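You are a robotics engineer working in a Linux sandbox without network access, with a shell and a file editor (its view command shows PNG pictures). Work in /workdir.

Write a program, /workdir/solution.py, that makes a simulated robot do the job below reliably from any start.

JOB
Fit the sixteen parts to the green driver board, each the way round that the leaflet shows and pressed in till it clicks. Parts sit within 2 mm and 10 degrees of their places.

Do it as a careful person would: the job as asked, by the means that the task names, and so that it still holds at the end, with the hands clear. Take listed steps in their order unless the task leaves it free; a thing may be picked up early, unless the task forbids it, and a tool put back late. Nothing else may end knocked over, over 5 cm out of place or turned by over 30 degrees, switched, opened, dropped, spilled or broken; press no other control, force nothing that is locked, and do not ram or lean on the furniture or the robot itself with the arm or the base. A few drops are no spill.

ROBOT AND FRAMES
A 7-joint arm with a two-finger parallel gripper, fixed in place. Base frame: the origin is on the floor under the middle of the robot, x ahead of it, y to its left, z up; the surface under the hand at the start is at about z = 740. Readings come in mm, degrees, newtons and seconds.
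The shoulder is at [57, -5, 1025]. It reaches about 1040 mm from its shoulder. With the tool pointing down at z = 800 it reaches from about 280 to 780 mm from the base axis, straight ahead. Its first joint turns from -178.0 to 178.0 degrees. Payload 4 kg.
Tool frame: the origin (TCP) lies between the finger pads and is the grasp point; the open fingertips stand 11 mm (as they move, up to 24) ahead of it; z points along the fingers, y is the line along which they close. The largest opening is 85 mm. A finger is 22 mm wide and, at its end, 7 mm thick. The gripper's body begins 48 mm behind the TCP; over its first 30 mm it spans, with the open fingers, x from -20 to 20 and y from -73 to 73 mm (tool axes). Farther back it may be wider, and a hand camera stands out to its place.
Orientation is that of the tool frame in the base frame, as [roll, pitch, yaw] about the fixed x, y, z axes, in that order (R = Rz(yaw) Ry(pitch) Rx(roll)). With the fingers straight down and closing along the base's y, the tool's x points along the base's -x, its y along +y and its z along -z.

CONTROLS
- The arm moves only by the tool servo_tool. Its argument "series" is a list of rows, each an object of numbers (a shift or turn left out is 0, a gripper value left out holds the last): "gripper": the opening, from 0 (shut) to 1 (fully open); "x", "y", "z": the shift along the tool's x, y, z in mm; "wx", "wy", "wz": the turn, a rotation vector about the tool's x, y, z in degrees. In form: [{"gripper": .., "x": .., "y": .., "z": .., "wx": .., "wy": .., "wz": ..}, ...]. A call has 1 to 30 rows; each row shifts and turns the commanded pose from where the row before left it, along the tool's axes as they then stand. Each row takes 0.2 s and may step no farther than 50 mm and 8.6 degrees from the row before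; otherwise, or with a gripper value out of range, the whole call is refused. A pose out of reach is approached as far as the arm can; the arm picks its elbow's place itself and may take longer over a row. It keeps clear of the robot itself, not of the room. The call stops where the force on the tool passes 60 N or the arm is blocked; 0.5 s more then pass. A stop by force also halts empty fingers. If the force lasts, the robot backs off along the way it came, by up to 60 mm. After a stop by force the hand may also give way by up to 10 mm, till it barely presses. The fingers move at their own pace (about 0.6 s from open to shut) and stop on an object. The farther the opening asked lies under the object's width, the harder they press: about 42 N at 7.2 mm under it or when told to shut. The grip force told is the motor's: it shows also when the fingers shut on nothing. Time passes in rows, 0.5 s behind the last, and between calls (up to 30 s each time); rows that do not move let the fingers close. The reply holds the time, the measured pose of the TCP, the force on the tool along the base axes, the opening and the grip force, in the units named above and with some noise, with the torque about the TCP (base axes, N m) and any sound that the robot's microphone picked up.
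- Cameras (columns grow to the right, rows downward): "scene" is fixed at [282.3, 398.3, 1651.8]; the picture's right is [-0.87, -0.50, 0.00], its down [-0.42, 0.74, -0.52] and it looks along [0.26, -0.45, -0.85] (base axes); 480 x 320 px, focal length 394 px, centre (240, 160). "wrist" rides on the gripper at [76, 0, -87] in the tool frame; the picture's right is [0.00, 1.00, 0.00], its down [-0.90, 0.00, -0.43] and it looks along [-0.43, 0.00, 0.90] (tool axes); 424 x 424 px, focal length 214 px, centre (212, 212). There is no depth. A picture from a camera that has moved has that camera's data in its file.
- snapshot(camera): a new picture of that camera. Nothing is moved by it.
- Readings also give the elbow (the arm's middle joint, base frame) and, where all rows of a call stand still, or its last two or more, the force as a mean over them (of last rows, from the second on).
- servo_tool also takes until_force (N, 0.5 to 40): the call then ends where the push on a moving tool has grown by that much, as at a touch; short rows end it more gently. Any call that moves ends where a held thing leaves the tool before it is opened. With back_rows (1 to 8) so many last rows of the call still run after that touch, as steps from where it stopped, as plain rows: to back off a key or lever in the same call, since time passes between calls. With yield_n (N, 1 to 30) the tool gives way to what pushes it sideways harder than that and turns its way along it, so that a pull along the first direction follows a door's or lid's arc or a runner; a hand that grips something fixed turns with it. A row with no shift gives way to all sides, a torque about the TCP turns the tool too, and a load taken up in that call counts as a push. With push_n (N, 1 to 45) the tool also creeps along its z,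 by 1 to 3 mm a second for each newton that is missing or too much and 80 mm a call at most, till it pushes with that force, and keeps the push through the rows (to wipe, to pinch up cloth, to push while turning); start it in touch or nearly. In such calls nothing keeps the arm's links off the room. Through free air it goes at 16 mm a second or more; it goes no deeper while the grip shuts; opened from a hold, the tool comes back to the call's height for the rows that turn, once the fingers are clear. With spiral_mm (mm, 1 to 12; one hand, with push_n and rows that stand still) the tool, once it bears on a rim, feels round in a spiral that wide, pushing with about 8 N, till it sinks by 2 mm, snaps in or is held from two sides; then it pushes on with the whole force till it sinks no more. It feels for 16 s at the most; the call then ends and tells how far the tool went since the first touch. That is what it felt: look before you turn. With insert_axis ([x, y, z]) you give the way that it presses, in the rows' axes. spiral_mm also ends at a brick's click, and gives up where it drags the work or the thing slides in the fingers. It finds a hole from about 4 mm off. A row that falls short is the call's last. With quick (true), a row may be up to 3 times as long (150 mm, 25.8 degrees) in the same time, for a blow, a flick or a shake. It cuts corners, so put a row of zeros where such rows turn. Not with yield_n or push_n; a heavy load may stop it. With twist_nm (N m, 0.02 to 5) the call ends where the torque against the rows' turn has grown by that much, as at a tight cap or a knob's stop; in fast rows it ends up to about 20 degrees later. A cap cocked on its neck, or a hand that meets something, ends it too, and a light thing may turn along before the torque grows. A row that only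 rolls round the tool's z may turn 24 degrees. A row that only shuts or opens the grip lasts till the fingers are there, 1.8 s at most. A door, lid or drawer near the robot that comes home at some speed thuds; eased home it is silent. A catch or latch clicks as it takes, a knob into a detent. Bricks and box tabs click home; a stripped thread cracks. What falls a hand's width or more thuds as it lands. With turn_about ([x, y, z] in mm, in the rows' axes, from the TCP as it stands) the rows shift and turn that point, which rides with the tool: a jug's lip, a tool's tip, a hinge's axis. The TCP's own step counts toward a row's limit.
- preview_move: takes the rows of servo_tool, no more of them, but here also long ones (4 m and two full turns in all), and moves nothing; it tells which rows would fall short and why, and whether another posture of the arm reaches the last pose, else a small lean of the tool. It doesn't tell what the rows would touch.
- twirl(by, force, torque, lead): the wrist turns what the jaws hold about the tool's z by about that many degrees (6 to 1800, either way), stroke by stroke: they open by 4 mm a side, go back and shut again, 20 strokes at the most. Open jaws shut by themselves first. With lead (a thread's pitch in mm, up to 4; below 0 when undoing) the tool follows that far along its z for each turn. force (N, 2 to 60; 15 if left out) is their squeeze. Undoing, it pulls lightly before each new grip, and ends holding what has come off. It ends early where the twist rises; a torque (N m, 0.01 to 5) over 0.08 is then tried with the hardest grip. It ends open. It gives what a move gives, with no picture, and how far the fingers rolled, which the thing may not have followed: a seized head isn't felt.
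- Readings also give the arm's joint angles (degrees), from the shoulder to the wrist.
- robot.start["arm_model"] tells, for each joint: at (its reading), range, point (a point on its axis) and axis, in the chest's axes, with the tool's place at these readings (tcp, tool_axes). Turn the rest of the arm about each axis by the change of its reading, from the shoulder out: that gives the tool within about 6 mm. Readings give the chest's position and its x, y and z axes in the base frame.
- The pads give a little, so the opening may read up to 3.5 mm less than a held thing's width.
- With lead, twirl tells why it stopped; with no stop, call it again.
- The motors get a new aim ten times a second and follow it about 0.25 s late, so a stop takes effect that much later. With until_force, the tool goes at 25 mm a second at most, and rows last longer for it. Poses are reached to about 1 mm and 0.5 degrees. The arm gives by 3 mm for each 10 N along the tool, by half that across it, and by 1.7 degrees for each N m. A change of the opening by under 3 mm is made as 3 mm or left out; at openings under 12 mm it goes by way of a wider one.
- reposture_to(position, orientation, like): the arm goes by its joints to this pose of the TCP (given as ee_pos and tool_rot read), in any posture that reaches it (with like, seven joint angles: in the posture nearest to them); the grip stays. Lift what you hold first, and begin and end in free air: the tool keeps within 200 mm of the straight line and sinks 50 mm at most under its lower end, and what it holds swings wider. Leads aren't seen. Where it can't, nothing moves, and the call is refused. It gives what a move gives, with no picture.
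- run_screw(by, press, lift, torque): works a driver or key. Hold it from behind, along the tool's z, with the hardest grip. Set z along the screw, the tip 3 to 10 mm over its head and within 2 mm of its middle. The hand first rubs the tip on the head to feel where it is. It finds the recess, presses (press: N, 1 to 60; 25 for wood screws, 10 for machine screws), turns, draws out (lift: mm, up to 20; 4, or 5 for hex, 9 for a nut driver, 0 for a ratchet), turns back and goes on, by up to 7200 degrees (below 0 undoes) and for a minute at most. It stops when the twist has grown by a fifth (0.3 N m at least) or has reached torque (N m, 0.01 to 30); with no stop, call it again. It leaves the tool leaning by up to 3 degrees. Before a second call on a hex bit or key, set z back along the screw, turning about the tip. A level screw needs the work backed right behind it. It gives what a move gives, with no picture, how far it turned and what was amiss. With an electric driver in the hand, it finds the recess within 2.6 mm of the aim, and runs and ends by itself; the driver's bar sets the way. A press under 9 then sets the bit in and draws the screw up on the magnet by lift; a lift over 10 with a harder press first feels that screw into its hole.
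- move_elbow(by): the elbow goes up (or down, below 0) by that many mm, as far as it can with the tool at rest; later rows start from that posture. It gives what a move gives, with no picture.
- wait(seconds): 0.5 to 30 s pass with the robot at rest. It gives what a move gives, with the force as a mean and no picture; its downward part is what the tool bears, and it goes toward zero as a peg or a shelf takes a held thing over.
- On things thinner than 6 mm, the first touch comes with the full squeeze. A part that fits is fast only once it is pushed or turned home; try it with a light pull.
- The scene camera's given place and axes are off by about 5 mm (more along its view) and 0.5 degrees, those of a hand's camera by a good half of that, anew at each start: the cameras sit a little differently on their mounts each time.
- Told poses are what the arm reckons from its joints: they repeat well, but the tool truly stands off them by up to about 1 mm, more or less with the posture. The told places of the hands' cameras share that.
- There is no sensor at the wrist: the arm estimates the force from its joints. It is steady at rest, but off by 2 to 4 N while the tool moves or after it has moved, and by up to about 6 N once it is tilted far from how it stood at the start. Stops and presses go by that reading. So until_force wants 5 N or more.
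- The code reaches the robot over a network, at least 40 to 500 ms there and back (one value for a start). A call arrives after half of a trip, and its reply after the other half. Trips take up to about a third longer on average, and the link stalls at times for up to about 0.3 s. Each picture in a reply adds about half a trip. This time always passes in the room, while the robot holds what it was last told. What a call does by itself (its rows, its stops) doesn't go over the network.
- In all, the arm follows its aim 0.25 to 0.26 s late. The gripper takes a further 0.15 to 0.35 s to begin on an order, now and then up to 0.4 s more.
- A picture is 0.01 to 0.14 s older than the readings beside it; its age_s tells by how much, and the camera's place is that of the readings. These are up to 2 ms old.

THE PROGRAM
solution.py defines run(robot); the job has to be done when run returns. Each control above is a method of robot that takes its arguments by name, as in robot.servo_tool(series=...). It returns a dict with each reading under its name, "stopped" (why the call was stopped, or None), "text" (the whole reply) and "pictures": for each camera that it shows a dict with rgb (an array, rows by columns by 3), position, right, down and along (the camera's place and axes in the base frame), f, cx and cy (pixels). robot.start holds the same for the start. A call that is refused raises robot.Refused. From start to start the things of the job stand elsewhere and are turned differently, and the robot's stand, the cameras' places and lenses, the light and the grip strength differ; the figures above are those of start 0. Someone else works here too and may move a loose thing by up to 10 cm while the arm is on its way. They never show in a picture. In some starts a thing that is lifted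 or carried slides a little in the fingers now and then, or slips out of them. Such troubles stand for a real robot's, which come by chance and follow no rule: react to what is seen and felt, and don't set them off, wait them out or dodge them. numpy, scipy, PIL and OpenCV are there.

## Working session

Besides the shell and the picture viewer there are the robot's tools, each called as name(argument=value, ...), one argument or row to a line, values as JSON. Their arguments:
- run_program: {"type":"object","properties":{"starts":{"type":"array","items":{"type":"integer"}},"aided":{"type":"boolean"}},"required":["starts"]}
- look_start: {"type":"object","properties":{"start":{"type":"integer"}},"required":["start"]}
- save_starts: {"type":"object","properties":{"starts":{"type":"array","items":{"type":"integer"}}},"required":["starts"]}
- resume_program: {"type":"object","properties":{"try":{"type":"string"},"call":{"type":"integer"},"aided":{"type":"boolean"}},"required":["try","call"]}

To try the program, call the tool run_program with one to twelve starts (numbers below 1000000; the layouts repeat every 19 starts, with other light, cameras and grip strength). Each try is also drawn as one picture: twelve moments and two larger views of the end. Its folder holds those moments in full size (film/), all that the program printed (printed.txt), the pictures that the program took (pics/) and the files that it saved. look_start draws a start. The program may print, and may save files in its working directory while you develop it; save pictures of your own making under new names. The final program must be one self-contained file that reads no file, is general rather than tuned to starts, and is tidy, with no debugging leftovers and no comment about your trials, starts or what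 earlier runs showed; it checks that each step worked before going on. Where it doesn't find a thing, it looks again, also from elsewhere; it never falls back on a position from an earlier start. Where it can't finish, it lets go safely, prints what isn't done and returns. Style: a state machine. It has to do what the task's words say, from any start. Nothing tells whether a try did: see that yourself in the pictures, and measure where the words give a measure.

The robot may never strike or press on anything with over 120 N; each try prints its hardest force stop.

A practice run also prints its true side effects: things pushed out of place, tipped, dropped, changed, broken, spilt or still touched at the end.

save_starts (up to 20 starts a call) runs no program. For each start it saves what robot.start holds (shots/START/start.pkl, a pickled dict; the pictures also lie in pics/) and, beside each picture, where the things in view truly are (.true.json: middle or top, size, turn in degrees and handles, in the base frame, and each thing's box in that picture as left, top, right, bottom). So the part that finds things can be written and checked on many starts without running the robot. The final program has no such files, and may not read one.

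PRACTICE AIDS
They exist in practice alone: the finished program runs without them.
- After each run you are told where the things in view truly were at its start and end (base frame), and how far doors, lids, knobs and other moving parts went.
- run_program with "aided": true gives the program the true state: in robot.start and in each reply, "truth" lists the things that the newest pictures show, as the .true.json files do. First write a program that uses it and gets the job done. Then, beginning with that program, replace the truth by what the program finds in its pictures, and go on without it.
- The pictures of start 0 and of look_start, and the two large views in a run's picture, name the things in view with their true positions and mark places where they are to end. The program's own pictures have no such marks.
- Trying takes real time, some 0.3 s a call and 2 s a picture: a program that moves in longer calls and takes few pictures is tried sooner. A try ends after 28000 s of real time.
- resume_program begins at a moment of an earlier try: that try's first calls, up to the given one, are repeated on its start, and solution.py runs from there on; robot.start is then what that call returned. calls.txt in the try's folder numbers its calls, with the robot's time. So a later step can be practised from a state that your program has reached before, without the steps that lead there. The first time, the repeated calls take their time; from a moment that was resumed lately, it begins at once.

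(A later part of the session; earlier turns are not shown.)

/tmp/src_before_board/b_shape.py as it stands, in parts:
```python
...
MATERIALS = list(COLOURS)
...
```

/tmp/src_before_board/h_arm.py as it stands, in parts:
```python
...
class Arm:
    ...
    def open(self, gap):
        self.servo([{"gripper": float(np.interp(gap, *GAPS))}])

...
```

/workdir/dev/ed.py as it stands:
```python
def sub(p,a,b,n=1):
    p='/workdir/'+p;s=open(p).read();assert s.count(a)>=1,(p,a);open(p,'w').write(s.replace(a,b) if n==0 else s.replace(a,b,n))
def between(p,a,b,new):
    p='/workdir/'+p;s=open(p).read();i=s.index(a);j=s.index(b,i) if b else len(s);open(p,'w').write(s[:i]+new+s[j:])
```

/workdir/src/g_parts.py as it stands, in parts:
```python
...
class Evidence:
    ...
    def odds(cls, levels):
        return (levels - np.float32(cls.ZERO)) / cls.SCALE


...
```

```bash
cd /workdir && sed -n 1,300p src/j_job.py
```

```text
# --------------------------------------------------------------------------- the job

SURVEY = [(550, 0, (-330, -60, 210, 480)), (650, 15, (360, 100, -160, -380)), (770, 25, (-260, -30, 200, 430))]
SURVEY_SHIFTS = [(0, 0, 1000), (-45, 70, 965), (-70, -60, 980), (-130, 20, 955)]
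HOVER, PROBES = 4.5, [0, 1.3, -1.3, 0]
WIPE = np.array([(2.8, 0), (-2.8, 0), (0, 0), (0, 1.8), (0, -1.8), (0, 0)])
PICKS_PER_ROUND, ROUNDS = 12, 2


class Job:
    """A state machine: each state is a method that does one step, checks it and gives the next state."""

    def __init__(self, robot):
        self.arm = Arm(robot)
        self.board = self.ground = None
        self.loose, self.fitted, self.mirages = [], {}, []
        self.tries, self.surveys, self.round = collections.Counter(), 0, 1
        # The socket being filled, the part for it and the search for that part.
        self.socket = self.part = self.last_place = None
        self.searches, self.unsure = 0, False
        # The part's pose in the tool when it was gripped and now, and the plan for it.
        self.gripped = self.hold = self.plan = self.twin = self.place = None
        self.width = 0
        # The board as it shows around the socket, its pose under the push, and the tries at this socket.
        self.local = self.tipped = None
        self.borne = self.misses = self.presses = 0

    # ---- what is known

    def bodies(self, without=None):
        """The shapes and poses of the sockets and of all parts but one."""
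        return ([(s.shape, self.board @ s.mouth) for s in SOCKETS] + [(SHAPES[s.kind], self.board @ pose) for s, pose in self.fitted.items()]
                + [(p.shape, p.pose) for p in self.loose if p is not without])

    def obstacles(self, without=None):
        if self.ground is None:
            return Obstacles(Relief(np.full(Relief.SIZE, BOARD_TOP + 30, "f4")))
        return Obstacles(self.ground.relief.with_bodies([(BOARD_SHAPE, self.board)] + self.bodies(without)))

    def bedding(self):
        """The relief that loose parts rest on."""
        return self.ground.relief.with_bodies([(BOARD_SHAPE, self.board)] + self.bodies()[:len(SOCKETS) + len(self.fitted)])

    def evidences(self, views, without=None):
        bodies = self.bodies(without)
        return [Evidence(view, self.ground, self.board, bodies) for view in views]

    def missing(self):
        return collections.Counter(s.kind for s in SOCKETS if s not in self.fitted) - collections.Counter(p.kind for p in self.loose)

    def is_over_board(self, place, margin=0):
        return (np.abs((self.board.inv() @ place)[:2]) < BOARD_SHAPE.hi[:2] + margin).all()

    def replace(self, old, new=None):
        self.loose = [p for p in self.loose if p is not old] + ([new] if new else [])
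        if old is self.part:
            self.part = new

    def spot_missing(self, views):
        """Adds the parts that these views show and that are not known yet."""
        def is_new(part):
            return not any(map(part.overlaps, self.loose)) and not any(
                kind == part.kind and np.linalg.norm(place - part.middle) < 12 for kind, place in self.mirages)

        while self.missing() and (found := spot_parts(self.evidences(views), self.missing(), self.ground, self.bedding(), is_new)):
            self.loose += found

    def study(self, part, views):
        """Sightings, the best first, of a loose part from the views that show its place."""
        evidences = showing(self.evidences(views, part), part.middle, 6)
        return locate(part.kind, evidences, part.pose, self.bedding(), self.bodies(part)) if evidences else []

    def spots(self, obstacles):
        return free_spots(self.ground, obstacles, self.arm.aim.t, [place for _, place in self.mirages])

    def refind_board(self, views):
        """Fits the board, which may have been pushed or have tipped, to new views. Tells whether it is there."""
        others = [(p.shape, p.pose) for p in self.loose]
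        board, _, misfit = fit_board(views, self.board, (None, None, 2.2, 1.5, 1, 0.7, 0.7), self.fitted, others)
        if misfit < BOARD_MISFIT:
            self.board = board
        return misfit < BOARD_MISFIT

    def track_board(self, views, others=()):
        """Finds the board as it shows around the socket in new views. Tells whether it is still in its place."""
        others = [(p.shape, p.pose) for p in self.loose] + list(others)
        self.local, misfits = adjust_board(views, self.board, self.socket, self.fitted, others)
        moved = np.linalg.norm(self.local @ self.socket.mouth.t - self.board @ self.socket.mouth.t)
        return moved < 3.5 and (len(misfits) < 3 or np.median(misfits) < BOARD_MISFIT)

    def track_held(self, view, jarred=False):
        """Follows the part in the fingers. Tells whether it is there."""
        if self.arm.gap < 2.5:
            return False
        self.hold = in_hand(self.socket.kind, view, self.gripped, self.bodies(), jarred)
        return True

    def offset(self, pose, board):
        """A part's pose in the frame of the socket's mouth."""
        return (board @ Pose(self.twin, self.socket.mouth.t)).inv() @ pose

    # ---- looking

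    def look_at(self, place, earlier=(), distance=110):
        """A view of a place from a new side, as a list; empty if the camera cannot get there."""
        obstacles = self.obstacles()
        pose = viewpoint(place, obstacles, self.arm.aim, earlier, distance)
        return [self.arm.look()] if pose and self.arm.travel(pose, obstacles, gap=OPEN) else []

    def look_around(self, places, distance):
        views = []
        for place in places:
            views += self.look_at(place, views, distance)
        return views

    def look_over_board(self, count):
        return self.look_around([self.board @ (x, 0, 0) for x in np.linspace(-50, 50, count)], 160)

    def look_over_table(self):
        views, obstacles = [], self.obstacles()
        shift = np.array(SURVEY_SHIFTS[self.surveys % len(SURVEY_SHIFTS)])
        self.surveys += 1
        for x, lean, ys in SURVEY:
            for y in ys:
                axes = pointing_down(0, leaning(lean, 0))
                if self.arm.travel(Pose(axes, shift + (x, min(y, 480 - shift[1]), 0) - axes @ CAMERA_IN_TOOL.t), obstacles, gap=OPEN):
                    views.append(self.arm.look())
        return views

    # ---- states: finding things

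    def survey(self):
        """Finds the tray, the leaflet, the board and the parts, and calibrates the camera's mount on the board."""
        views = self.look_over_table()
        board, tray = spot_board(views), find_tray(views)
        leaflet = tray and (find_leaflet(views, tray) or tray @ Pose(turn(LEAFLET_LEAN * Y), (TRAY_SHAPE.hi[0] + 20, 0, 0)))
        if board and tray:
            self.board, self.ground = board, Ground(views, tray, leaflet)
            if near := self.look_over_board(5):
                board = fit_board(near, board, (None,), self.fitted)[0]
                self.board, self.arm.mount, misfit = fit_board(near + views, board, (None, None, 2.2, 1.5, 1, 0.7, 0.7), self.fitted, calibrate=True)
                if misfit < BOARD_MISFIT:
                    self.ground, self.loose = Ground(views, find_tray(views) or tray, leaflet), []
                    self.spot_missing(views + near)
                    return self.choose
        self.tries["survey"] += 1
        return self.survey if self.tries["survey"] < 5 else self.leave

    def choose(self):
        """Takes up the next empty socket in the leaflet's order, and a part for it."""
        waiting = [s for s in SOCKETS if s not in self.fitted and self.tries[s] < PICKS_PER_ROUND * self.round]
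        if not waiting:
            return self.review
        if waiting[0] is not self.socket:
            self.socket, self.searches = waiting[0], 0
        parts = [p for p in self.loose if p.kind == self.socket.kind]
        if not parts:
            return self.seek
        self.part = min(parts, key=lambda p: (not self.is_over_board(p.middle),
                                              np.linalg.norm(p.middle - self.arm.aim.t) + 300 * self.doubt() * RANDOM.random()))
        return self.inspect

    def doubt(self):
        """How much chance is let into the plans, so that what has failed is not done again the same way."""
        return min(1.5 * self.tries["failures", self.socket], 6)

    def failed(self, state):
        self.tries["failures", self.socket] += 1
        return state

    def seek(self):
        """Looks for a part that is not where it was: first around its last place, then all over the table."""
        self.searches += 1
        if self.last_place is not None:
            places = [self.last_place + turn(bearing * Z) @ X * 45 for bearing in (0, 120, 240)]
            views = self.look_around(places, 190) + (self.look_over_board(3) if self.is_over_board(self.last_place, 50) else [])
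            self.last_place = None
        elif self.searches < 8:
            views = self.look_over_table() + self.look_over_board(4)
            if not self.refind_board(views):
                return self.survey
            self.loose = [p for p in self.loose if (near := showing(self.evidences(views, p), p.middle, 3))
                          and Sighting(p.kind, p.pose, None, 0.17, near, None).support > 0]
        else:
            self.tries[self.socket] = PICKS_PER_ROUND * self.round
            return self.choose
        self.spot_missing(views)
        return self.choose

    def inspect(self):
        """Looks at the part from several sides until it is sure how it lies, and at its neighbours with it."""
        if self.tries[self.socket] >= PICKS_PER_ROUND * self.round:
            return self.choose
        views, sightings = self.look_at(self.part.middle), None
        for count in range(2, 7):
            views += self.look_at(self.part.middle, views)
            found = self.study(self.part, views)
            if not found or not found[0].is_real():
                if found and found[0].support > 0 and count < 4:
                    continue
                return self.dismiss(views)
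            self.replace(self.part, found[0])
            if sightings is None:
                self.study_neighbours(views)
            sightings = found
            if count > 2 and lead(sightings) > 0.145 - 0.015 * count and self.part.misfit < (0.45 if self.part.kind in MODULE_TOPS else 0.27):
                break
        self.unsure = lead(sightings) < 0.07 and self.part.kind != "capacitor" and self.tries["unsure", self.socket] < 2
        self.tries["unsure", self.socket] += self.unsure
        self.mirages = [m for m in self.mirages if m[0] != self.part.kind]
        return self.pick

    def study_neighbours(self, views):
        self.spot_missing(views)
        for other in [p for p in self.loose if p is not self.part and np.linalg.norm(p.middle - self.part.middle) < 65]:
            if (seen := self.study(other, views)) and not seen[0].overlaps(self.part):
                self.replace(other, seen[0] if seen[0].is_real() else None)

    def dismiss(self, views):
        """Notes that the part is not where it seemed to be."""
        self.mirages.append((self.part.kind, self.part.middle))
        self.last_place = self.part.middle
        self.replace(self.part)
        self.spot_missing(views)
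        self.tries[self.socket] += 0.5
        return self.choose

    # ---- states: handling a part

    def pick(self):
        """Chooses a grasp, checks the part's place from just above it, and takes it."""
        self.tries[self.socket] += 1
        arm, part, obstacles = self.arm, self.part, self.obstacles(self.part)
        sunk = np.clip(self.bedding().clearance(part.pose @ part.shape.tips), -2, 2)
        part.pose = part.pose.shifted(-sunk * Z)
        self.plan = Plan(self.socket, self.board, obstacles)
        choice, rough = self.plan.first_grasp(part.pose, obstacles, self.doubt()), False
        if choice is None or self.tries["failures", self.socket] % 4 == 3:
            choice, rough = rough_grasp(part, obstacles, self.doubt()), True
            if choice is None or self.tries["failures", self.socket] % 4 == 2:
                return self.drag
            self.failed(None)
        _, grasp, self.width, slack = choice
        tool = part.pose @ grasp
        fingers = tool @ hand_points(self.width, slack)[0]
        gap, away = obstacles.fine.clearance(fingers), unit(Z - tool.R[2, 1] * tool.R[:, 1])
        height = max((part.pose @ part.shape.tips)[:, 2].max() - fingers[:, 2].min() + 6, 14)
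        if not arm.travel(tool.shifted(height * away), self.obstacles(), gap=self.width + 2 * slack):
            return self.failed(self.inspect)

        view, expected = arm.look(), part.pose.shifted(sunk * Z)
        prior = (expected, information(Pose(t=part.middle), expected.t, (0.5, 0.5, 0.35), (0.8, 0.8, 1)))
        seen = Sighting(part.kind, *refine(part.kind, [view], expected, self.bodies(part), prior=prior, wary=True), self.evidences([view], part), None)
        if seen.support < 0.15 * part.support and not seen.is_real() or np.linalg.norm(seen.middle - part.middle) > 4:
            return self.failed(self.inspect)

        tool = seen.pose @ grasp
        arm.reach(tool.shifted(height * away), rest=0)
        reached = arm.reach(tool.shifted(3 * away), rest=0)
        feels_ground = gap < (3 if "fuse" in part.kind else 1)
        if reached and not arm.reach(tool.shifted(-(gap + 2.5) * feels_ground * away), 0.7):
            arm.shift(0.3 * away)
        if reached:
            tool = arm.measured()
            arm.grip(self.width)
        gripped = reached and arm.gap > 2.5
        if not gripped:
            arm.open(self.width + 2 * slack)
        arm.shift(8 * away, 4, rest=0)
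        arm.shift(24 * Z, rest=2)
        if not gripped:
            return self.failed(self.inspect)
        self.replace(part)
        self.last_place = part.middle
        hold = tool.inv() @ seen.pose
        hold = Pose(swing(hold.R @ grasp.R[:, 1], Y) @ hold.R, hold @ part.shape.middle) @ Pose(t=-part.shape.middle)
        self.hold = self.gripped = hold.shifted(-(hold @ grasp.t)[1] * Y)
        return self.put_aside if rough or not -3.2 < arm.gap - self.width < 2.2 else self.weigh

    def drag(self):
        """Slides a part that cannot be gripped to a better place, with a fingertip on its top."""
        arm, part = self.arm, self.part
        if choice := dragging(part, self.board, self.ground, self.obstacles(part), self.doubt()):
            _, tool, gap, shift = choice
            if arm.travel(tool.shifted(40 * Z), self.obstacles(), gap=gap):
                arm.reach(tool.shifted(4 * Z), 5, rest=0)
                arm.push(-Z, 5, 10)
                arm.follow([arm.aim.shifted(shift)], 3, push_n=5, insert_axis=(arm.aim.R.T @ -Z).tolist())
                arm.withdraw(45 * Z)
                part.pose, part.middle = part.pose.shifted(shift * 0.7), part.middle + shift * 0.7
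        return self.failed(self.inspect)

    def weigh(self):
        """Sees how the part sits in the fingers, and decides whether it can go in like that."""
        if not self.track_held(self.arm.look()):
            return self.lost
        middle, obstacles = SHAPES[self.socket.kind].middle, self.obstacles()
        if "fuse" in self.socket.kind and np.linalg.norm(self.hold @ middle - self.gripped @ middle) > 2 + self.doubt() / 3:
```

```bash
cd /workdir && sed -n 300,580p src/j_job.py
```

```text
        if "fuse" in self.socket.kind and np.linalg.norm(self.hold @ middle - self.gripped @ middle) > 2 + self.doubt() / 3:
            return self.failed(self.put_aside)
        cost, self.twin = self.plan.entry(self.hold, self.width, obstacles)
        if cost >= REGRASP or self.unsure:
            other, self.place = self.plan.staging(self.hold, self.width, self.spots(obstacles), obstacles, self.doubt())
            if other < cost + 50 * self.unsure:
                return self.stage
        self.misses = 0
        return self.carry if np.isfinite(cost) else self.failed(self.put_aside)

    def load(self):
        return self.hold @ lattice(SHAPES[self.socket.kind].solids, 5)

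    def stage(self):
        """Sets the part down on another side, or turned, for a better grasp."""
        arm = self.arm
        if not arm.travel((self.place @ self.hold.inv()).shifted(14 * Z), self.obstacles(), self.load()):
            return self.failed(self.put_aside)
        view = arm.look()
        if not self.track_held(view):
            return self.lost
        return self.set_down(self.place @ self.hold.inv(), view)

    def put_aside(self):
        """Sets the part down as it hangs, on free ground."""
        arm, obstacles = self.arm, self.obstacles()
        if arm.gap > 2.5:
            tool = setting_down(arm.aim, self.load(), self.spots(obstacles), self.width, obstacles)
            if arm.travel(tool.shifted(16 * Z), obstacles, self.load()):
                return self.set_down(tool, arm.look())
            self.tries["stuck"] += 1
            if arm.gap > 2.5:
                return self.put_aside if self.tries["stuck"] < 12 else self.leave
        return self.lost

    def set_down(self, tool, view):
        arm, kind = self.arm, self.socket.kind
        if arm.reach(tool.shifted(4 * Z), rest=0):
            arm.reach(tool.shifted(-4 * Z), 0.7)
        if arm.gap < 2.5:
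            return self.lost
        pose = arm.measured() @ self.hold
        arm.open(max(self.width, arm.gap) + 2 * WIDE)
        arm.withdraw(35 * unit(Z - tool.R[2, 1] * tool.R[:, 1]))
        self.part = Sighting(kind, pose, None, 0.17, self.evidences([view]), None)
        self.loose.append(self.part)
        self.hold = None
        return self.inspect

    def lost(self):
        """The part has left the fingers: it is looked for below them."""
        self.hold, self.last_place, self.searches = None, np.array([*(self.arm.aim @ (0, 0, 20))[:2], FOAM]), 0
        self.mirages = []
        self.arm.shift(max(BOARD_TOP + 85 - self.arm.aim.t[2], 0) * Z)
        return self.seek

    # ---- states: fitting a part

    def over_socket(self, height, probe=0):
        """The tool pose that holds the part this high over its socket, moved by a probe along it."""
        tool = self.local @ Pose(self.twin, self.socket.mouth.t + height * Z) @ self.hold.inv()
        return tool.shifted(probe * self.socket_axes()[0])

    def socket_axes(self):
        """The directions along and across the socket."""
        return self.local.R.T[np.argsort(-self.socket.shape.hi[:2])]

    def observe(self):
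        """Follows the held part and the board in a new view. Gives the state to go to if one of them is gone."""
        view = self.arm.look()
        if not self.track_held(view, self.misses > 0):
            return self.lost
        if not self.track_board([view], [(SHAPES[self.socket.kind], view.tool @ self.hold)]):
            self.arm.shift(25 * Z)
            return self.failed(self.resurvey)
        return None

    def resurvey(self):
        """Frees the hand and finds the board anew."""
        if self.hold:
            self.put_aside()
        return self.choose if self.refind_board(self.look_over_board(4)) else self.survey

    def carry(self):
        """Brings the part over its socket."""
        self.local = self.board
        if not self.arm.travel(self.over_socket(30), self.obstacles(), self.load()):
            return self.failed(self.put_aside) if self.arm.gap > 2.5 else self.lost
        return self.observe() or self.align

    def align(self):
        """Steers the pins over the socket's mouth by what the camera sees of both."""
        arm, probe = self.arm, PROBES[self.misses]
        for _ in range(4):
            cost, twin = self.plan.entry(self.hold, self.width, self.obstacles())
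            if not np.isfinite(cost) or not np.allclose(twin, self.twin):
                arm.shift(25 * Z)
                return self.failed(self.put_aside)
            arm.reach(self.over_socket(HOVER, probe), 5, rest=2)
            if trouble := self.observe():
                return trouble
            goal = self.over_socket(HOVER, probe)
            if np.linalg.norm(goal.t - arm.measured().t) < 2 and goal.angle_to(arm.measured()) < 2:
                break
        if arm.measured().t[2] > goal.t[2] + 3:
            return self.failed(self.unblock)
        arm.trim(goal, self.hold.t)
        return self.insert

    def unblock(self):
        """Something is in the way at the socket: frees the hand and goes to see what it is."""
        self.arm.withdraw(25 * Z)
        self.put_aside()
        self.arm.clicked, self.presses = False, 0
        return self.verify if not self.hold and self.look_at(self.board @ self.socket.mouth.t) else self.recover

    def bear(self, force, rest, wipe=()):
        """Pushes towards the socket with this force. It makes up for the arm's give, and goes along where the board tips."""
        arm, mouth = self.arm, self.socket.mouth.t
        board = pressed(self.local, mouth, force, self.ground.relief)
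        down = -board.R[:, 2]
        goal = (board @ self.tipped.inv() @ arm.aim).shifted((self.tipped @ mouth - board @ mouth) @ down * down + (self.borne - force) * arm.give())
        arm.push(down, force, rest, [goal, *(goal.shifted(step @ self.socket_axes()) for step in wipe)])
        self.tipped, self.borne = board, force

    def pins(self):
        """Where the held part's pins are in the frame of the socket's mouth, by the deeper of the two reckonings of the hold."""
        now, first = (self.offset(self.arm.measured() @ hold, self.tipped).t for hold in (self.hold, self.gripped))
        return np.array([*now[:2], min(now[2], first[2])])

    def insert(self):
        """Wipes the pins into the socket's mouth under a light push, then pushes harder until they click, stick or slip aside."""
        arm, slipped = self.arm, False
        arm.shift((1.5 - HOVER) * self.local.R[:, 2], 1.5, rest=0)
        self.tipped, self.borne, arm.clicked = self.local, 0, False
        self.bear(5, 8)
        if self.pins()[2] > -3.5:
            self.bear(11, 3, WIPE * (0.7 if "fuse" in self.socket.kind else 1))
        entered = self.pins()
        for force, least_depth in ((17, -math.inf), (24, -math.inf), (31, 2.5)):
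            if not arm.clicked and not slipped and -self.pins()[2] > least_depth:
                self.bear(force, 10)
                slipped = np.linalg.norm((self.pins() - entered)[:2]) > 2
        deep = -self.pins()[2] > 3.5 - 0.25 * self.misses and not slipped
        self.bear(7, 8)
        if arm.gap < 2.5:
            return self.lost
        if deep or arm.clicked and self.pins()[2] < 3.5:
            return self.release
        self.misses += 1
        arm.withdraw(14 * Z)
        return self.observe() or self.align if self.misses < len(PROBES) and not slipped else self.failed(self.put_aside)

    def release(self):
        arm = self.arm
        arm.open(arm.gap + 3.5)
        arm.withdraw(self.local.R[:, 2] * (SHAPES[self.socket.kind].hi[2] + 12))
        self.hold, self.presses = None, 0
        return self.verify

    def verify(self):
        """Checks the board's place. A part that has clicked is fitted; any other is looked at: it stands proud or has fallen over."""
        arm, socket, kind = self.arm, self.socket, self.socket.kind
        arm.open(45)
        views = [arm.look()]
        clicked, arm.clicked = arm.clicked, False
        pose = Pose(self.twin, socket.home.t if clicked else socket.mouth.t - 3 * Z)
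        if clicked:
            self.fitted[socket] = pose
        if self.track_board(views, [(SHAPES[kind], self.board @ pose)] * (not clicked)):
            self.board = slid(self.board, self.local, socket.mouth.t)
        elif not self.refind_board(self.look_over_board(4)):
            return self.survey
        if clicked:
            return self.choose
        pose = self.board @ pose
        prior = (pose, information(pose, pose.t, (0.7, 0.7, 2), (6, 6, 2)))
        self.part = Sighting(kind, *refine(kind, views, pose, self.bodies(), prior=prior), self.evidences(views), None)
        if self.part.misfit > 0.4 or not self.stands_in_socket(self.part) or self.presses > 1:
            for _ in range(2):
                views += self.look_at(self.part.middle, views)
            if (found := self.study(self.part, views)) and found[0].is_real():
                self.part = found[0]
                if not self.stands_in_socket(self.part):
                    self.presses = math.inf
                elif self.presses and self.offset(self.part.pose, self.board).t[2] < socket.home.t[2] + 0.7:
                    return self.settle
        if self.presses < 3:
            return self.press
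        self.loose.append(self.part)
        return self.failed(self.inspect)

    def stands_in_socket(self, part):
        offset = min((self.offset(part.pose @ Pose(twin), self.board) for twin in twins(part.kind)), key=Pose().angle_to)
        return np.linalg.norm(offset.t[:2]) < 2.2 and offset.t[2] < 0.5 and offset.angle_to(Pose()) < 11

    def press(self):
        """Feels with the shut fingertips how high the part stands and, if it is in its socket, presses it home."""
        arm, socket, up = self.arm, self.socket, self.board.R[:, 2]
        top = socket.home.t + self.twin @ MODULE_TOPS.get(socket.kind, (0, 0, SHAPES[socket.kind].hi[2]))
        cost, tool = poking(self.board @ top, self.obstacles(), arm.aim.R)
        self.presses += 1
        self.loose.append(self.part)
        ready = np.isfinite(cost) and arm.travel(tool.shifted(14 * up), self.obstacles(), gap=0, margin=6)
        self.loose.pop()
        if not ready:
            return self.verify

        def height():
            return (self.tipped.inv() @ (arm.measured() @ (tool.inv() @ (self.board @ top))) - top)[2]

        self.local, self.tipped, self.borne, home = self.board, self.board, 0, False
        arm.reach(tool.shifted(1 * up), 3)
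        self.bear(6, 8)
        if -2.5 < height() < 5.5:
            for force in (22, 28 + 4 * self.presses):
                if not arm.clicked:
                    self.bear(force, 12)
            home = self.presses > 1 and height() < 0.8
        else:
            self.presses = math.inf
        self.bear(3, 6)
        arm.withdraw(40 * up)
        return self.settle if home else self.verify

    def settle(self):
        """The part is as deep as it goes, though no click was heard."""
        self.fitted[self.socket] = Pose(self.twin, self.socket.home.t)
        return self.choose

    # ---- states: ending

    def review(self):
        """Looks the board over. Feels for a part that does not show in its socket or may have popped out, and goes back to sockets that are empty."""
        views = self.look_over_board(4)
        if views and self.refind_board(views):
            for socket in self.fitted:
                shaken = any(np.linalg.norm(place - self.board @ socket.mouth.t) < 55 for place in self.arm.pops)
                if not self.tries["reviewed", socket] and (shaken or looks_empty(views, self.board, socket, self.fitted)):
                    self.tries["reviewed", socket] += 1
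                    pose = self.fitted.pop(socket)
                    self.socket, self.twin, self.presses = socket, pose.R, 1
                    self.part = Sighting(socket.kind, self.board @ pose, None, 0.17, self.evidences(views[:1]), None)
                    return self.press
        self.round += 1
        return self.choose if len(self.fitted) < len(SOCKETS) and self.round <= ROUNDS else self.leave

    def recover(self):
        """After a call that was refused: takes the hand up and frees it."""
        self.tries["refused"] += 1
        self.arm.withdraw(30 * Z)
        if self.tries["refused"] > 8:
            return self.leave
        if self.hold:
            return self.put_aside
        return self.choose if self.ground else self.survey

    def leave(self):
        """Lets go, takes the hand clear and tells what is not done."""
        arm = self.arm
        if self.hold and arm.gap > 2.5:
            arm.shift(-90 * Z, 4, until_force=TOUCH)
            arm.open(arm.gap + 2 * WIDE)
        arm.shift(max(BOARD_TOP + 130 - arm.aim.t[2], 0) * Z)
        arm.open(OPEN)
        left = [s.kind for s in SOCKETS if s not in self.fitted]
        print("Not fitted: " + ", ".join(left) + "." if left else "All sixteen parts are fitted.")


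def run(robot):
    job = Job(robot)
    state = job.survey
    while state:
        try:
            state = state()
        except robot.Refused:
            state = None if state == job.leave else job.leave if state == job.recover else job.recover
```

```bash
cd /workdir && sed -n 112,130p src/g_parts.py; cat src/h_arm.py
```

```text
            expected = expected + blur((region == number).astype("f4"), 2) * spread
        local, trust, gain = surroundings(tone, region, plain)
        deviation = (tone - local) / np.float32([0.11, 0.05, 0.05])
        expected = expected + 0.7 * trust * (0.058 * np.exp(-(deviation ** 2).sum(2) / 2) - expected)
        light = green[..., 0] - tones(PCB)[0]
        lit, shaded = (tone_bins(tone - np.multiply.outer(by, X.astype("f4"))) for by in (np.where(on_board, light + 0.45, gain), on_board * (light - 0.2)))
        likely = np.array([0.6 * tone_spread(colour)[lit] + 0.4 * tone_spread(colour)[shaded] for colour in COLOURS.values()])
        likely[MATERIALS.index("green"), on_board] = 0.3 * likely[MATERIALS.index("green"), on_board] + 0.7 * density((tone - green)[on_board], PLUG_CLUSTERS)
        for number in np.unique(known[known >= 0]):
            expected = np.maximum(expected, likely[number] * grow(known == number, 1))
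        anything = likely.mean(0) + 1e-9
        odds = np.log((0.87 * likely + (0.03 * anything + 0.1 * expected)) / (0.9 * expected + 0.1 * anything))
        odds[:, on_board] = np.maximum(odds[:, on_board], np.minimum(np.log(likely[:, on_board] / 5e-5 + 0.01), 0))
        odds = np.minimum(odds, np.where(plain & ~on_board, np.float32(0), np.float32(2.3)))
        odds[:, self.blind] = 0
        odds[:, [0, -1]] = odds[:, :, [0, -1]] = 0
        self.levels, self.softened = (odds * self.SCALE + (self.ZERO + 0.5)).astype("u1"), {}

    def soft(self, sigma):


# --------------------------------------------------------------------------- the arm's reach and the room it needs

UPPER_ARM, FOREARM, HAND = 421.0, 314.4, 309.5
SHOULDER = np.array([60.0, 0.0, 1025.0])
LIMITS = np.array([175, 126, 175, 145, 175, 117, 175.0])


def signed_angle(a, b, axis):
    return np.degrees(np.arctan2((np.cross(a, b) * axis).sum(-1), (a * b).sum(-1)))


def postures(axes, origins):
    """For tool poses: the joint angles, with the elbow up and the wrist bent either way, and how awkward they are."""
    hand = axes[:, :, 2]
    line = origins - HAND * hand - SHOULDER
    span = np.linalg.norm(line, axis=1, keepdims=True)
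    line = line / span
    up = (Z - line * line[:, 2:]) / np.sqrt(1.0001 - line[:, 2:] ** 2)
    along = np.clip((UPPER_ARM ** 2 - FOREARM ** 2 + span ** 2) / (2 * span), -UPPER_ARM + 0.1, UPPER_ARM - 0.1)
    upper = line * along + up * np.sqrt(UPPER_ARM ** 2 - along ** 2)
    upper, fore, span = upper / UPPER_ARM, (line * span - upper) / FOREARM, span[:, 0]
    wrist_axis = np.cross(fore, hand)

    def bend(a, b):
        return np.degrees(np.arccos(np.clip((a * b).sum(1), -1, 1)))

    joints = np.c_[np.degrees(np.arctan2(line[:, 1], line[:, 0])), bend(upper, Z), 0 * span, bend(upper, fore),
                   signed_angle(np.cross(upper, fore), wrist_axis, -fore), bend(fore, hand),
                   signed_angle(wrist_axis, -axes[:, :, 1], -hand)]
    flipped = joints * (1, 1, 1, 1, 1, -1, 1) - np.sign(joints) * (0, 0, 0, 0, 180, 0, 180)
    joints = np.stack([joints, flipped])
    room = LIMITS - np.abs(joints)
    bent = np.minimum(np.abs(joints[..., 5:6]) / 25, 1)
    room[..., 4::2] = room[..., 4::2] * bent + 25 * (1 - bent)
    cost = ((np.maximum(22 - room, 0) / 12) ** 2).sum(2) + (bent[..., 0] * joints[..., 4] / 110) ** 4
    cost += 2 * (1 - bent[..., 0]) + (np.maximum(span - 685, 0) / 25) ** 2
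    return joints, np.where((room.min(2) > 5) & (span > 300) & (span < 722), cost, np.inf)


def awkwardness(axes, origins):
    return postures(axes, origins)[1].min(0)


def strain_along(axes, origins, start):
    """How awkward the joints get as they follow these poses from the start angles."""
    (joints, costs), total = postures(axes, origins), 0
    for step in range(1, len(axes)):
        jumps = np.abs(joints[:, step] - start)[:, 4:].sum(1)
        start, total = joints[jumps.argmin(), step], total + min(costs[jumps.argmin(), step], 25) / (len(axes) - 1) + 12 * (jumps.min() > 220)
    return total


def pointing_down(yaw, lean=(0, 0, 0)):
    """Tool axes: the fingers down and the camera on the side of yaw, then turned by the level rotation vector lean."""
    return turn(lean) @ turn(yaw * Z) @ np.diag([1.0, -1.0, -1.0])


def yaw_and_lean(axes):
    lean = swing(-Z, axes[:, 2])
    side = lean.T @ axes[:, 0]
    return math.degrees(math.atan2(side[1], side[0])), turn_of(lean)


def leaning(angle, bearing):
    """The lean that points the fingers towards this bearing."""
    return angle * (turn(bearing * Z) @ -Y)


def bearing_of(point):
    return math.degrees(math.atan2(point[1], point[0] - SHOULDER[0]))


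def lattice(solids, step):
    """Points on the surfaces of boxes."""
    points = []
    for solid in solids:
        grid = np.stack(np.meshgrid(*(np.linspace(a, b, 1 + math.ceil((b - a) / step)) for a, b in zip(solid.lo, solid.hi))), -1).reshape(-1, 3)
        grid = grid[((grid == solid.lo) | (grid == solid.hi)).any(1)]
        if solid.form == "round":
            grid[:, :2] *= (np.abs(grid[:, :2]).max(1) / np.maximum(np.linalg.norm(grid[:, :2], axis=1), 1))[:, None]
        points.append(grid)
    return np.vstack(points).astype("f4")


@functools.cache
def hand_points(gap, slack, sparse=False):
    """Points on the fingers, as they open from this gap by slack on each side, and on the rest of the hand."""
    inner, outer, tip = gap / 2, gap / 2 + slack, pad_tip(gap)
    fingers = pair(lambda s: [Solid("grey", 11, (s * inner, s * (outer + 7)), (tip - 27, tip)),
                              Solid("black", 7.5, (s * (outer + 7), s * (outer + 14.5)), (tip - 27, tip - 7))])
    rest = [*pair(lambda s: [Solid("black", 11, (s * inner, s * (outer + 17)), (-18, tip - 27))]),
            Solid("black", 20, min(outer + 34, 73), (-48, -18)), Solid("black", 20, 73, (-95, -48)),
            Solid("black", (-55, -20), 18, (-122, -85)), Solid("black", (20, 98), 22, (-117, -85)), Solid("black", (30, 81), 45, (-168, -145))]
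    wrist = [Solid("black", 38, 38, (-145, -90), "round"), Solid("white", 47, 47, (-355, -145), "round")]
    if sparse:
        return lattice(fingers, 999), np.vstack([lattice(rest, 999), *(solid.tips()[::3] for solid in wrist)]).astype("f4")
    return lattice(fingers, 3.2), np.vstack([lattice(rest, 9.5), lattice(wrist, 19)])


class Obstacles:
    """The relief, widened a little for the fingers and more for the rest of the hand."""

    def __init__(self, relief):
        self.exact, self.fine, self.coarse = relief, relief.widened(1), relief.widened(5)

    @staticmethod
    def room(relief, points, axes, origins):
        """For each pose, how far these points stay above the relief."""
        axes, origins, step = axes.astype("f4"), origins.astype("f4"), 1 + 150000 // len(points)
        return np.concatenate([np.zeros(0)] + [relief.clearance(points @ axes[i:i + step].transpose(0, 2, 1) + origins[i:i + step, None])
                                               for i in range(0, len(axes), step)])


def routes(start, joints, goal, points, obstacles, margin):
    """Lists of tool poses that lead from start to goal with the points a margin above the obstacles, the easiest first."""
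    (yaw, lean), (last_yaw, last_lean) = yaw_and_lean(start.R), yaw_and_lean(goal.R)
    ends = np.array([[bearing_of(p.t), math.hypot(*(p.t - SHOULDER)[:2]), p.t[2]] for p in (start, goal)])
    shortest, options = (last_yaw - yaw + 180) % 360 - 180, []
    for spin, (inward, upright) in itertools.product((shortest, shortest - math.copysign(360, shortest)), ((0, 0), (60, 1), (150, 1), (-80, 1))):
        count = 1 + int(max(abs(spin) / 7, np.linalg.norm(last_lean - lean) / 7, np.linalg.norm(goal.t - start.t) / 25, 8 * (inward != 0)))
        share = np.linspace(0, 1, count + 1)
        bulge = np.sin(math.pi * share)
        axes = np.array([pointing_down(yaw + s * spin, (lean + s * (last_lean - lean)) * (1 - upright * b)) for s, b in zip(share, bulge)])
        bearing, radius, z = (ends[0] + share[:, None] * (ends[1] - ends[0]) - np.outer(bulge, inward * Y)).T
        origins = np.c_[SHOULDER[0] + radius * np.cos(np.radians(bearing)), radius * np.sin(np.radians(bearing)), z]
        options.append((count / 10 + abs(inward) / 30 + upright + strain_along(axes, origins, joints), axes, origins))
    for _, axes, origins in sorted(options, key=lambda option: option[0]):
        lift = np.maximum(margin - obstacles.room(obstacles.coarse, points, axes, origins), 0)
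        needed = ndimage.maximum_filter1d(np.where(lift > 0, origins[:, 2] + lift, 0), 3)
        origins[:, 2] = np.maximum(origins[:, 2], np.minimum(np.maximum.accumulate(needed), np.maximum.accumulate(needed[::-1])[::-1]))
        if lift.max() < 250:
            yield [Pose(R, t) for R, t in zip(axes, origins)] + [goal]


# --------------------------------------------------------------------------- moving the arm

GAPS = ((0, 5.9, 10.1, 16.8, 26.1, 37.8, 50.7, 67.9, 84.6), (0, 0.06, 0.12, 0.2, 0.3, 0.45, 0.6, 0.8, 1))
OPEN = GAPS[0][-1]
TOUCH = 6.0


class Arm:
    """The robot's controls, with the commanded pose (aim) and the latest readings."""

    def __init__(self, robot):
        self.robot, self.reply = robot, robot.start
        self.aim, self.mount = self.measured(), Pose()
        self.clicked, self.pops = False, []

    @property
    def gap(self):
        return self.reply["finger_gap"]

    def measured(self):
        return Pose(Rotation.from_euler("xyz", self.reply["tool_rot"], degrees=True).as_matrix(), self.reply["ee_pos"])

    def listen(self, reply):
        """Notes whether the part at hand has clicked in and stayed so, and where any other part has popped out."""
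        for sound in re.findall("snap|pop", str(reply.get("heard"))):
            if sound == "pop" and not self.clicked:
                self.pops.append(self.aim @ (0, 0, pad_tip(self.gap)))
            self.clicked = sound == "snap"
        return reply

    def note(self, reply):
        self.reply = self.listen(reply)
        return not reply["stopped"]

    def servo(self, rows, **options):
        return self.note(self.robot.servo_tool(series=rows, **options))

    def rows(self, poses, step, angle=8):
        """Rows of at most step mm that lead through the poses, in tenths as the robot takes them, and the aim after each."""
        rows, aims = [], [self.aim]
        for pose in poses:
            count = math.ceil(max(np.linalg.norm(pose.t - aims[-1].t) / step, aims[-1].angle_to(pose) / angle) - 0.02)
            for left in range(count, 0, -1):
                rest = aims[-1].inv() @ pose
                row = np.round(np.r_[rest.t, turn_of(rest.R)] / left, 1)
                rows.append(dict(zip(("x", "y", "z", "wx", "wy", "wz"), row.tolist())))
                aims.append(aims[-1] @ Pose(turn(row[3:]), row[:3]))
        return rows, aims

    def can_follow(self, poses):
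        stride = 1 + len(poses) // 28
        rows = self.rows(poses[::-stride][::-1], 500, 90)[0]
        with contextlib.suppress(self.robot.Refused):
            return not rows or "short" not in self.robot.preview_move(series=rows)["text"]
        return False

    def follow(self, poses, step=40, rest=1, gap=None, **options):
        """Moves through the poses and rests for some rows. Tells whether the last one was reached."""
        rows, aims = self.rows(poses, step)
        rows, aims = rows + [{"x": 0.0} for _ in range(rest)], aims[1:] + aims[-1:] * rest
        if gap is not None and rows:
            rows[0]["gripper"] = float(np.interp(gap, *GAPS))
        for first in range(0, len(rows), 30):
            if not self.servo(rows[first:first + 30], **options):
                self.aim = self.measured()
                return False
            self.aim = aims[first:first + 30][-1]
        if rest > 1 and np.linalg.norm(self.measured().t - self.aim.t) > 2 or self.measured().angle_to(self.aim) > 4:
            self.servo([{"x": 0.0}] * 3)
        error = self.aim.inv() @ self.measured()
        if np.linalg.norm(error.t) > (5 if rest > 1 else 12) or error.angle_to(Pose()) > 4:
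            self.aim = self.measured()
            return False
        if rest > 1 and not options:
            self.aim = self.aim @ Pose(turn(turn_of(error.R) / 3), error.t / 3)
        return True

    def shift(self, shift, step=15, **options):
        return self.follow([self.aim.shifted(shift)], step, **options)

    def travel(self, goal, obstacles, load=None, gap=None, margin=14):
        """Goes to a pose over the obstacles, with the points of a held part (in the tool frame) as load."""
        points = np.vstack([*hand_points(round(max(self.gap, gap or 0) / 4) * 4, 2), *([] if load is None else [load])]).astype("f4")
        for last in (False, True):
            poses = next(filter(self.can_follow, itertools.islice(routes(self.aim, self.reply["joint angles"], goal, points, obstacles, margin), 4)), None)
            if poses and (poses[0].t[2] < self.aim.t[2] + 6 or self.follow(poses[:1], 25, rest=0)) and self.follow(poses, rest=2, gap=gap):
                return True
            if last or load is not None and self.gap < 2.5:
                return False
            self.reposture(goal, points, obstacles)

    def reposture(self, goal, points, obstacles):
        """Rises well clear of everything and takes, by the joints, the usual posture above the goal."""
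        stops = []
        for pose in (self.aim, goal):
            inward = SHOULDER[:2] + unit((pose.t - SHOULDER)[:2]) * np.clip(np.linalg.norm((pose.t - SHOULDER)[:2]), 420, 560)
            stops.append(Pose(pose.R, (*inward, max(pose.t[2], BOARD_TOP + 110 - (points @ pose.R[2]).min()))))
        self.shift(np.clip(25 - obstacles.coarse.clearance(self.aim @ points), 0, 70) * Z)
        self.follow(stops[:1])
        yaw, lean = yaw_and_lean(goal.R)
        for axes in (goal.R, pointing_down(yaw, lean / 2), pointing_down(bearing_of(goal.t))):
            joints, awkward = postures(axes[None], stops[1].t[None])
            if np.isfinite(awkward.min()):
                with contextlib.suppress(self.robot.Refused):
                    angles = Rotation.from_matrix(axes).as_euler("xyz", degrees=True)
                    self.note(self.robot.reposture_to(position=stops[1].t.tolist(), orientation=angles.tolist(), like=joints[awkward.argmin(), 0].tolist()))
                    self.aim = self.measured()
                    return

    def reach(self, goal, step=4, **options):
        """Moves gently to a pose, until it touches something."""
        return self.follow([goal], step, until_force=TOUCH, **options)

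    def trim(self, goal, point):
        """Brings a point of the tool frame level with its place at the goal. The arm moves in steps of a mm, so tilts do the rest."""
        for _ in range(4):
            tool = self.measured()
            error, lever = (goal @ point - tool @ point) * (1, 1, 0), tool.R[2] @ point
            if np.linalg.norm(error) < 0.16:
                break
            if np.linalg.norm((goal.t - tool.t)[:2]) > 0.75:
                self.reach(Pose(goal.R, self.aim.t + (goal.t - tool.t) * (0.8, 0.8, 0)), rest=2)
            elif abs(lever) > 12:
                self.reach(Pose(turn(np.degrees(np.cross(Z, error) / lever)) @ self.aim.R, self.aim.t), rest=2)

    def withdraw(self, shift):
        """Moves away from something that the tool has pressed on, and takes the pose that it gets to as its aim."""
        self.shift(shift * 0.4, 4, rest=0)
        self.shift(shift * 0.6, rest=2)
        self.aim = self.measured()

    def open(self, gap):
        self.servo([{"gripper": float(np.interp(gap, *GAPS))}])

    def grip(self, width):
        """Shuts the fingers by steps until they touch, so that a part settles between them before it is squeezed."""
        for gap in np.arange(width - 1.5, 2, -3.2):
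            self.open(gap)
            if self.reply["grasp_force"] > 4:
                break
        self.open(0)

    def give(self):
        """How far the tool gives way outwards for each newton that it pushes down with."""
        outward = (self.aim.t - SHOULDER) * (1, 1, 0)
        return 0.0003 * outward - 0.045 * unit(outward)

    def push(self, direction, force, rest, path=()):
        """Presses along a direction with this force, while it moves through the poses of a path and then rests for some rows."""
        rows = self.rows(path, 1.25, 1.25)[0] + [{"x": 0.0}] * rest
        self.servo(rows[:30], push_n=force, insert_axis=(self.aim.R.T @ direction).tolist())
        self.aim = self.measured()

    def look(self):
        """A wrist picture, taken when the arm has come to rest."""
        before = self.measured()
        for _ in range(3):
            view = View(self.listen(self.robot.snapshot(camera="wrist"))["pictures"]["wrist"], self.gap, self.mount)
            if np.linalg.norm(view.tool.t - before.t) < 0.7 and view.tool.angle_to(before) < 0.5:
                break
            before = view.tool
        return view
```

```bash
cd /workdir && cp src/g_parts.py /tmp/g_parts_1.py && python3 - <<'E'
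exec(open('dev/ed.py').read())
p='src/g_parts.py'
sub(p,"""        odds[:, on_board] = np.maximum(odds[:, on_board], np.minimum(np.log(likely[:, on_board] / 5e-5 + 0.01), 0))
""","""        likely[MATERIALS.index("green")] = 0
        odds[:, on_board] = np.maximum(odds[:, on_board], np.minimum(np.log(likely[:, on_board] / 5e-5 + 0.01), 0))
""")
E
python3 dev/s8.py
```

```text
28_12 I189 chip   spot  438 s0.39 | ok1 real1 s0.37 m0.34 l0.22 d1.1 t22/24
30_6 S109 chip   spot   -1 s0.00 | ok1 real1 s1.55 m0.21 l0.02 d0.7 t176/179
30_6 I133 chip   spot    2 s1.63 | ok0 real1 s1.66 m0.28 l0.02 d0.8 t175/179
30_6 I159 chip   spot    5 s1.63 | ok0 real1 s1.24 m0.42 l0.04 d1.1 t164/152
30_6 S689 plug   spot    5 s1.93 | ok0 real1 s1.75 m0.49 l0.13 d0.9 t78/89
30_6 I710 plug   spot    2 s1.77 | ok0 real1 s1.77 m0.43 l0.12 d2.2 t84/89
30_7 I108 chip   spot    2 s1.12 | ok0 real1 s1.65 m0.58 l0.02 d1.3 t158/145
30_7 S607 plug   spot    2 s1.60 | ok0 real1 s1.67 m0.31 l0.02 d1.2 t2/0
48 spot 46 ok 42 ok&real 42
```

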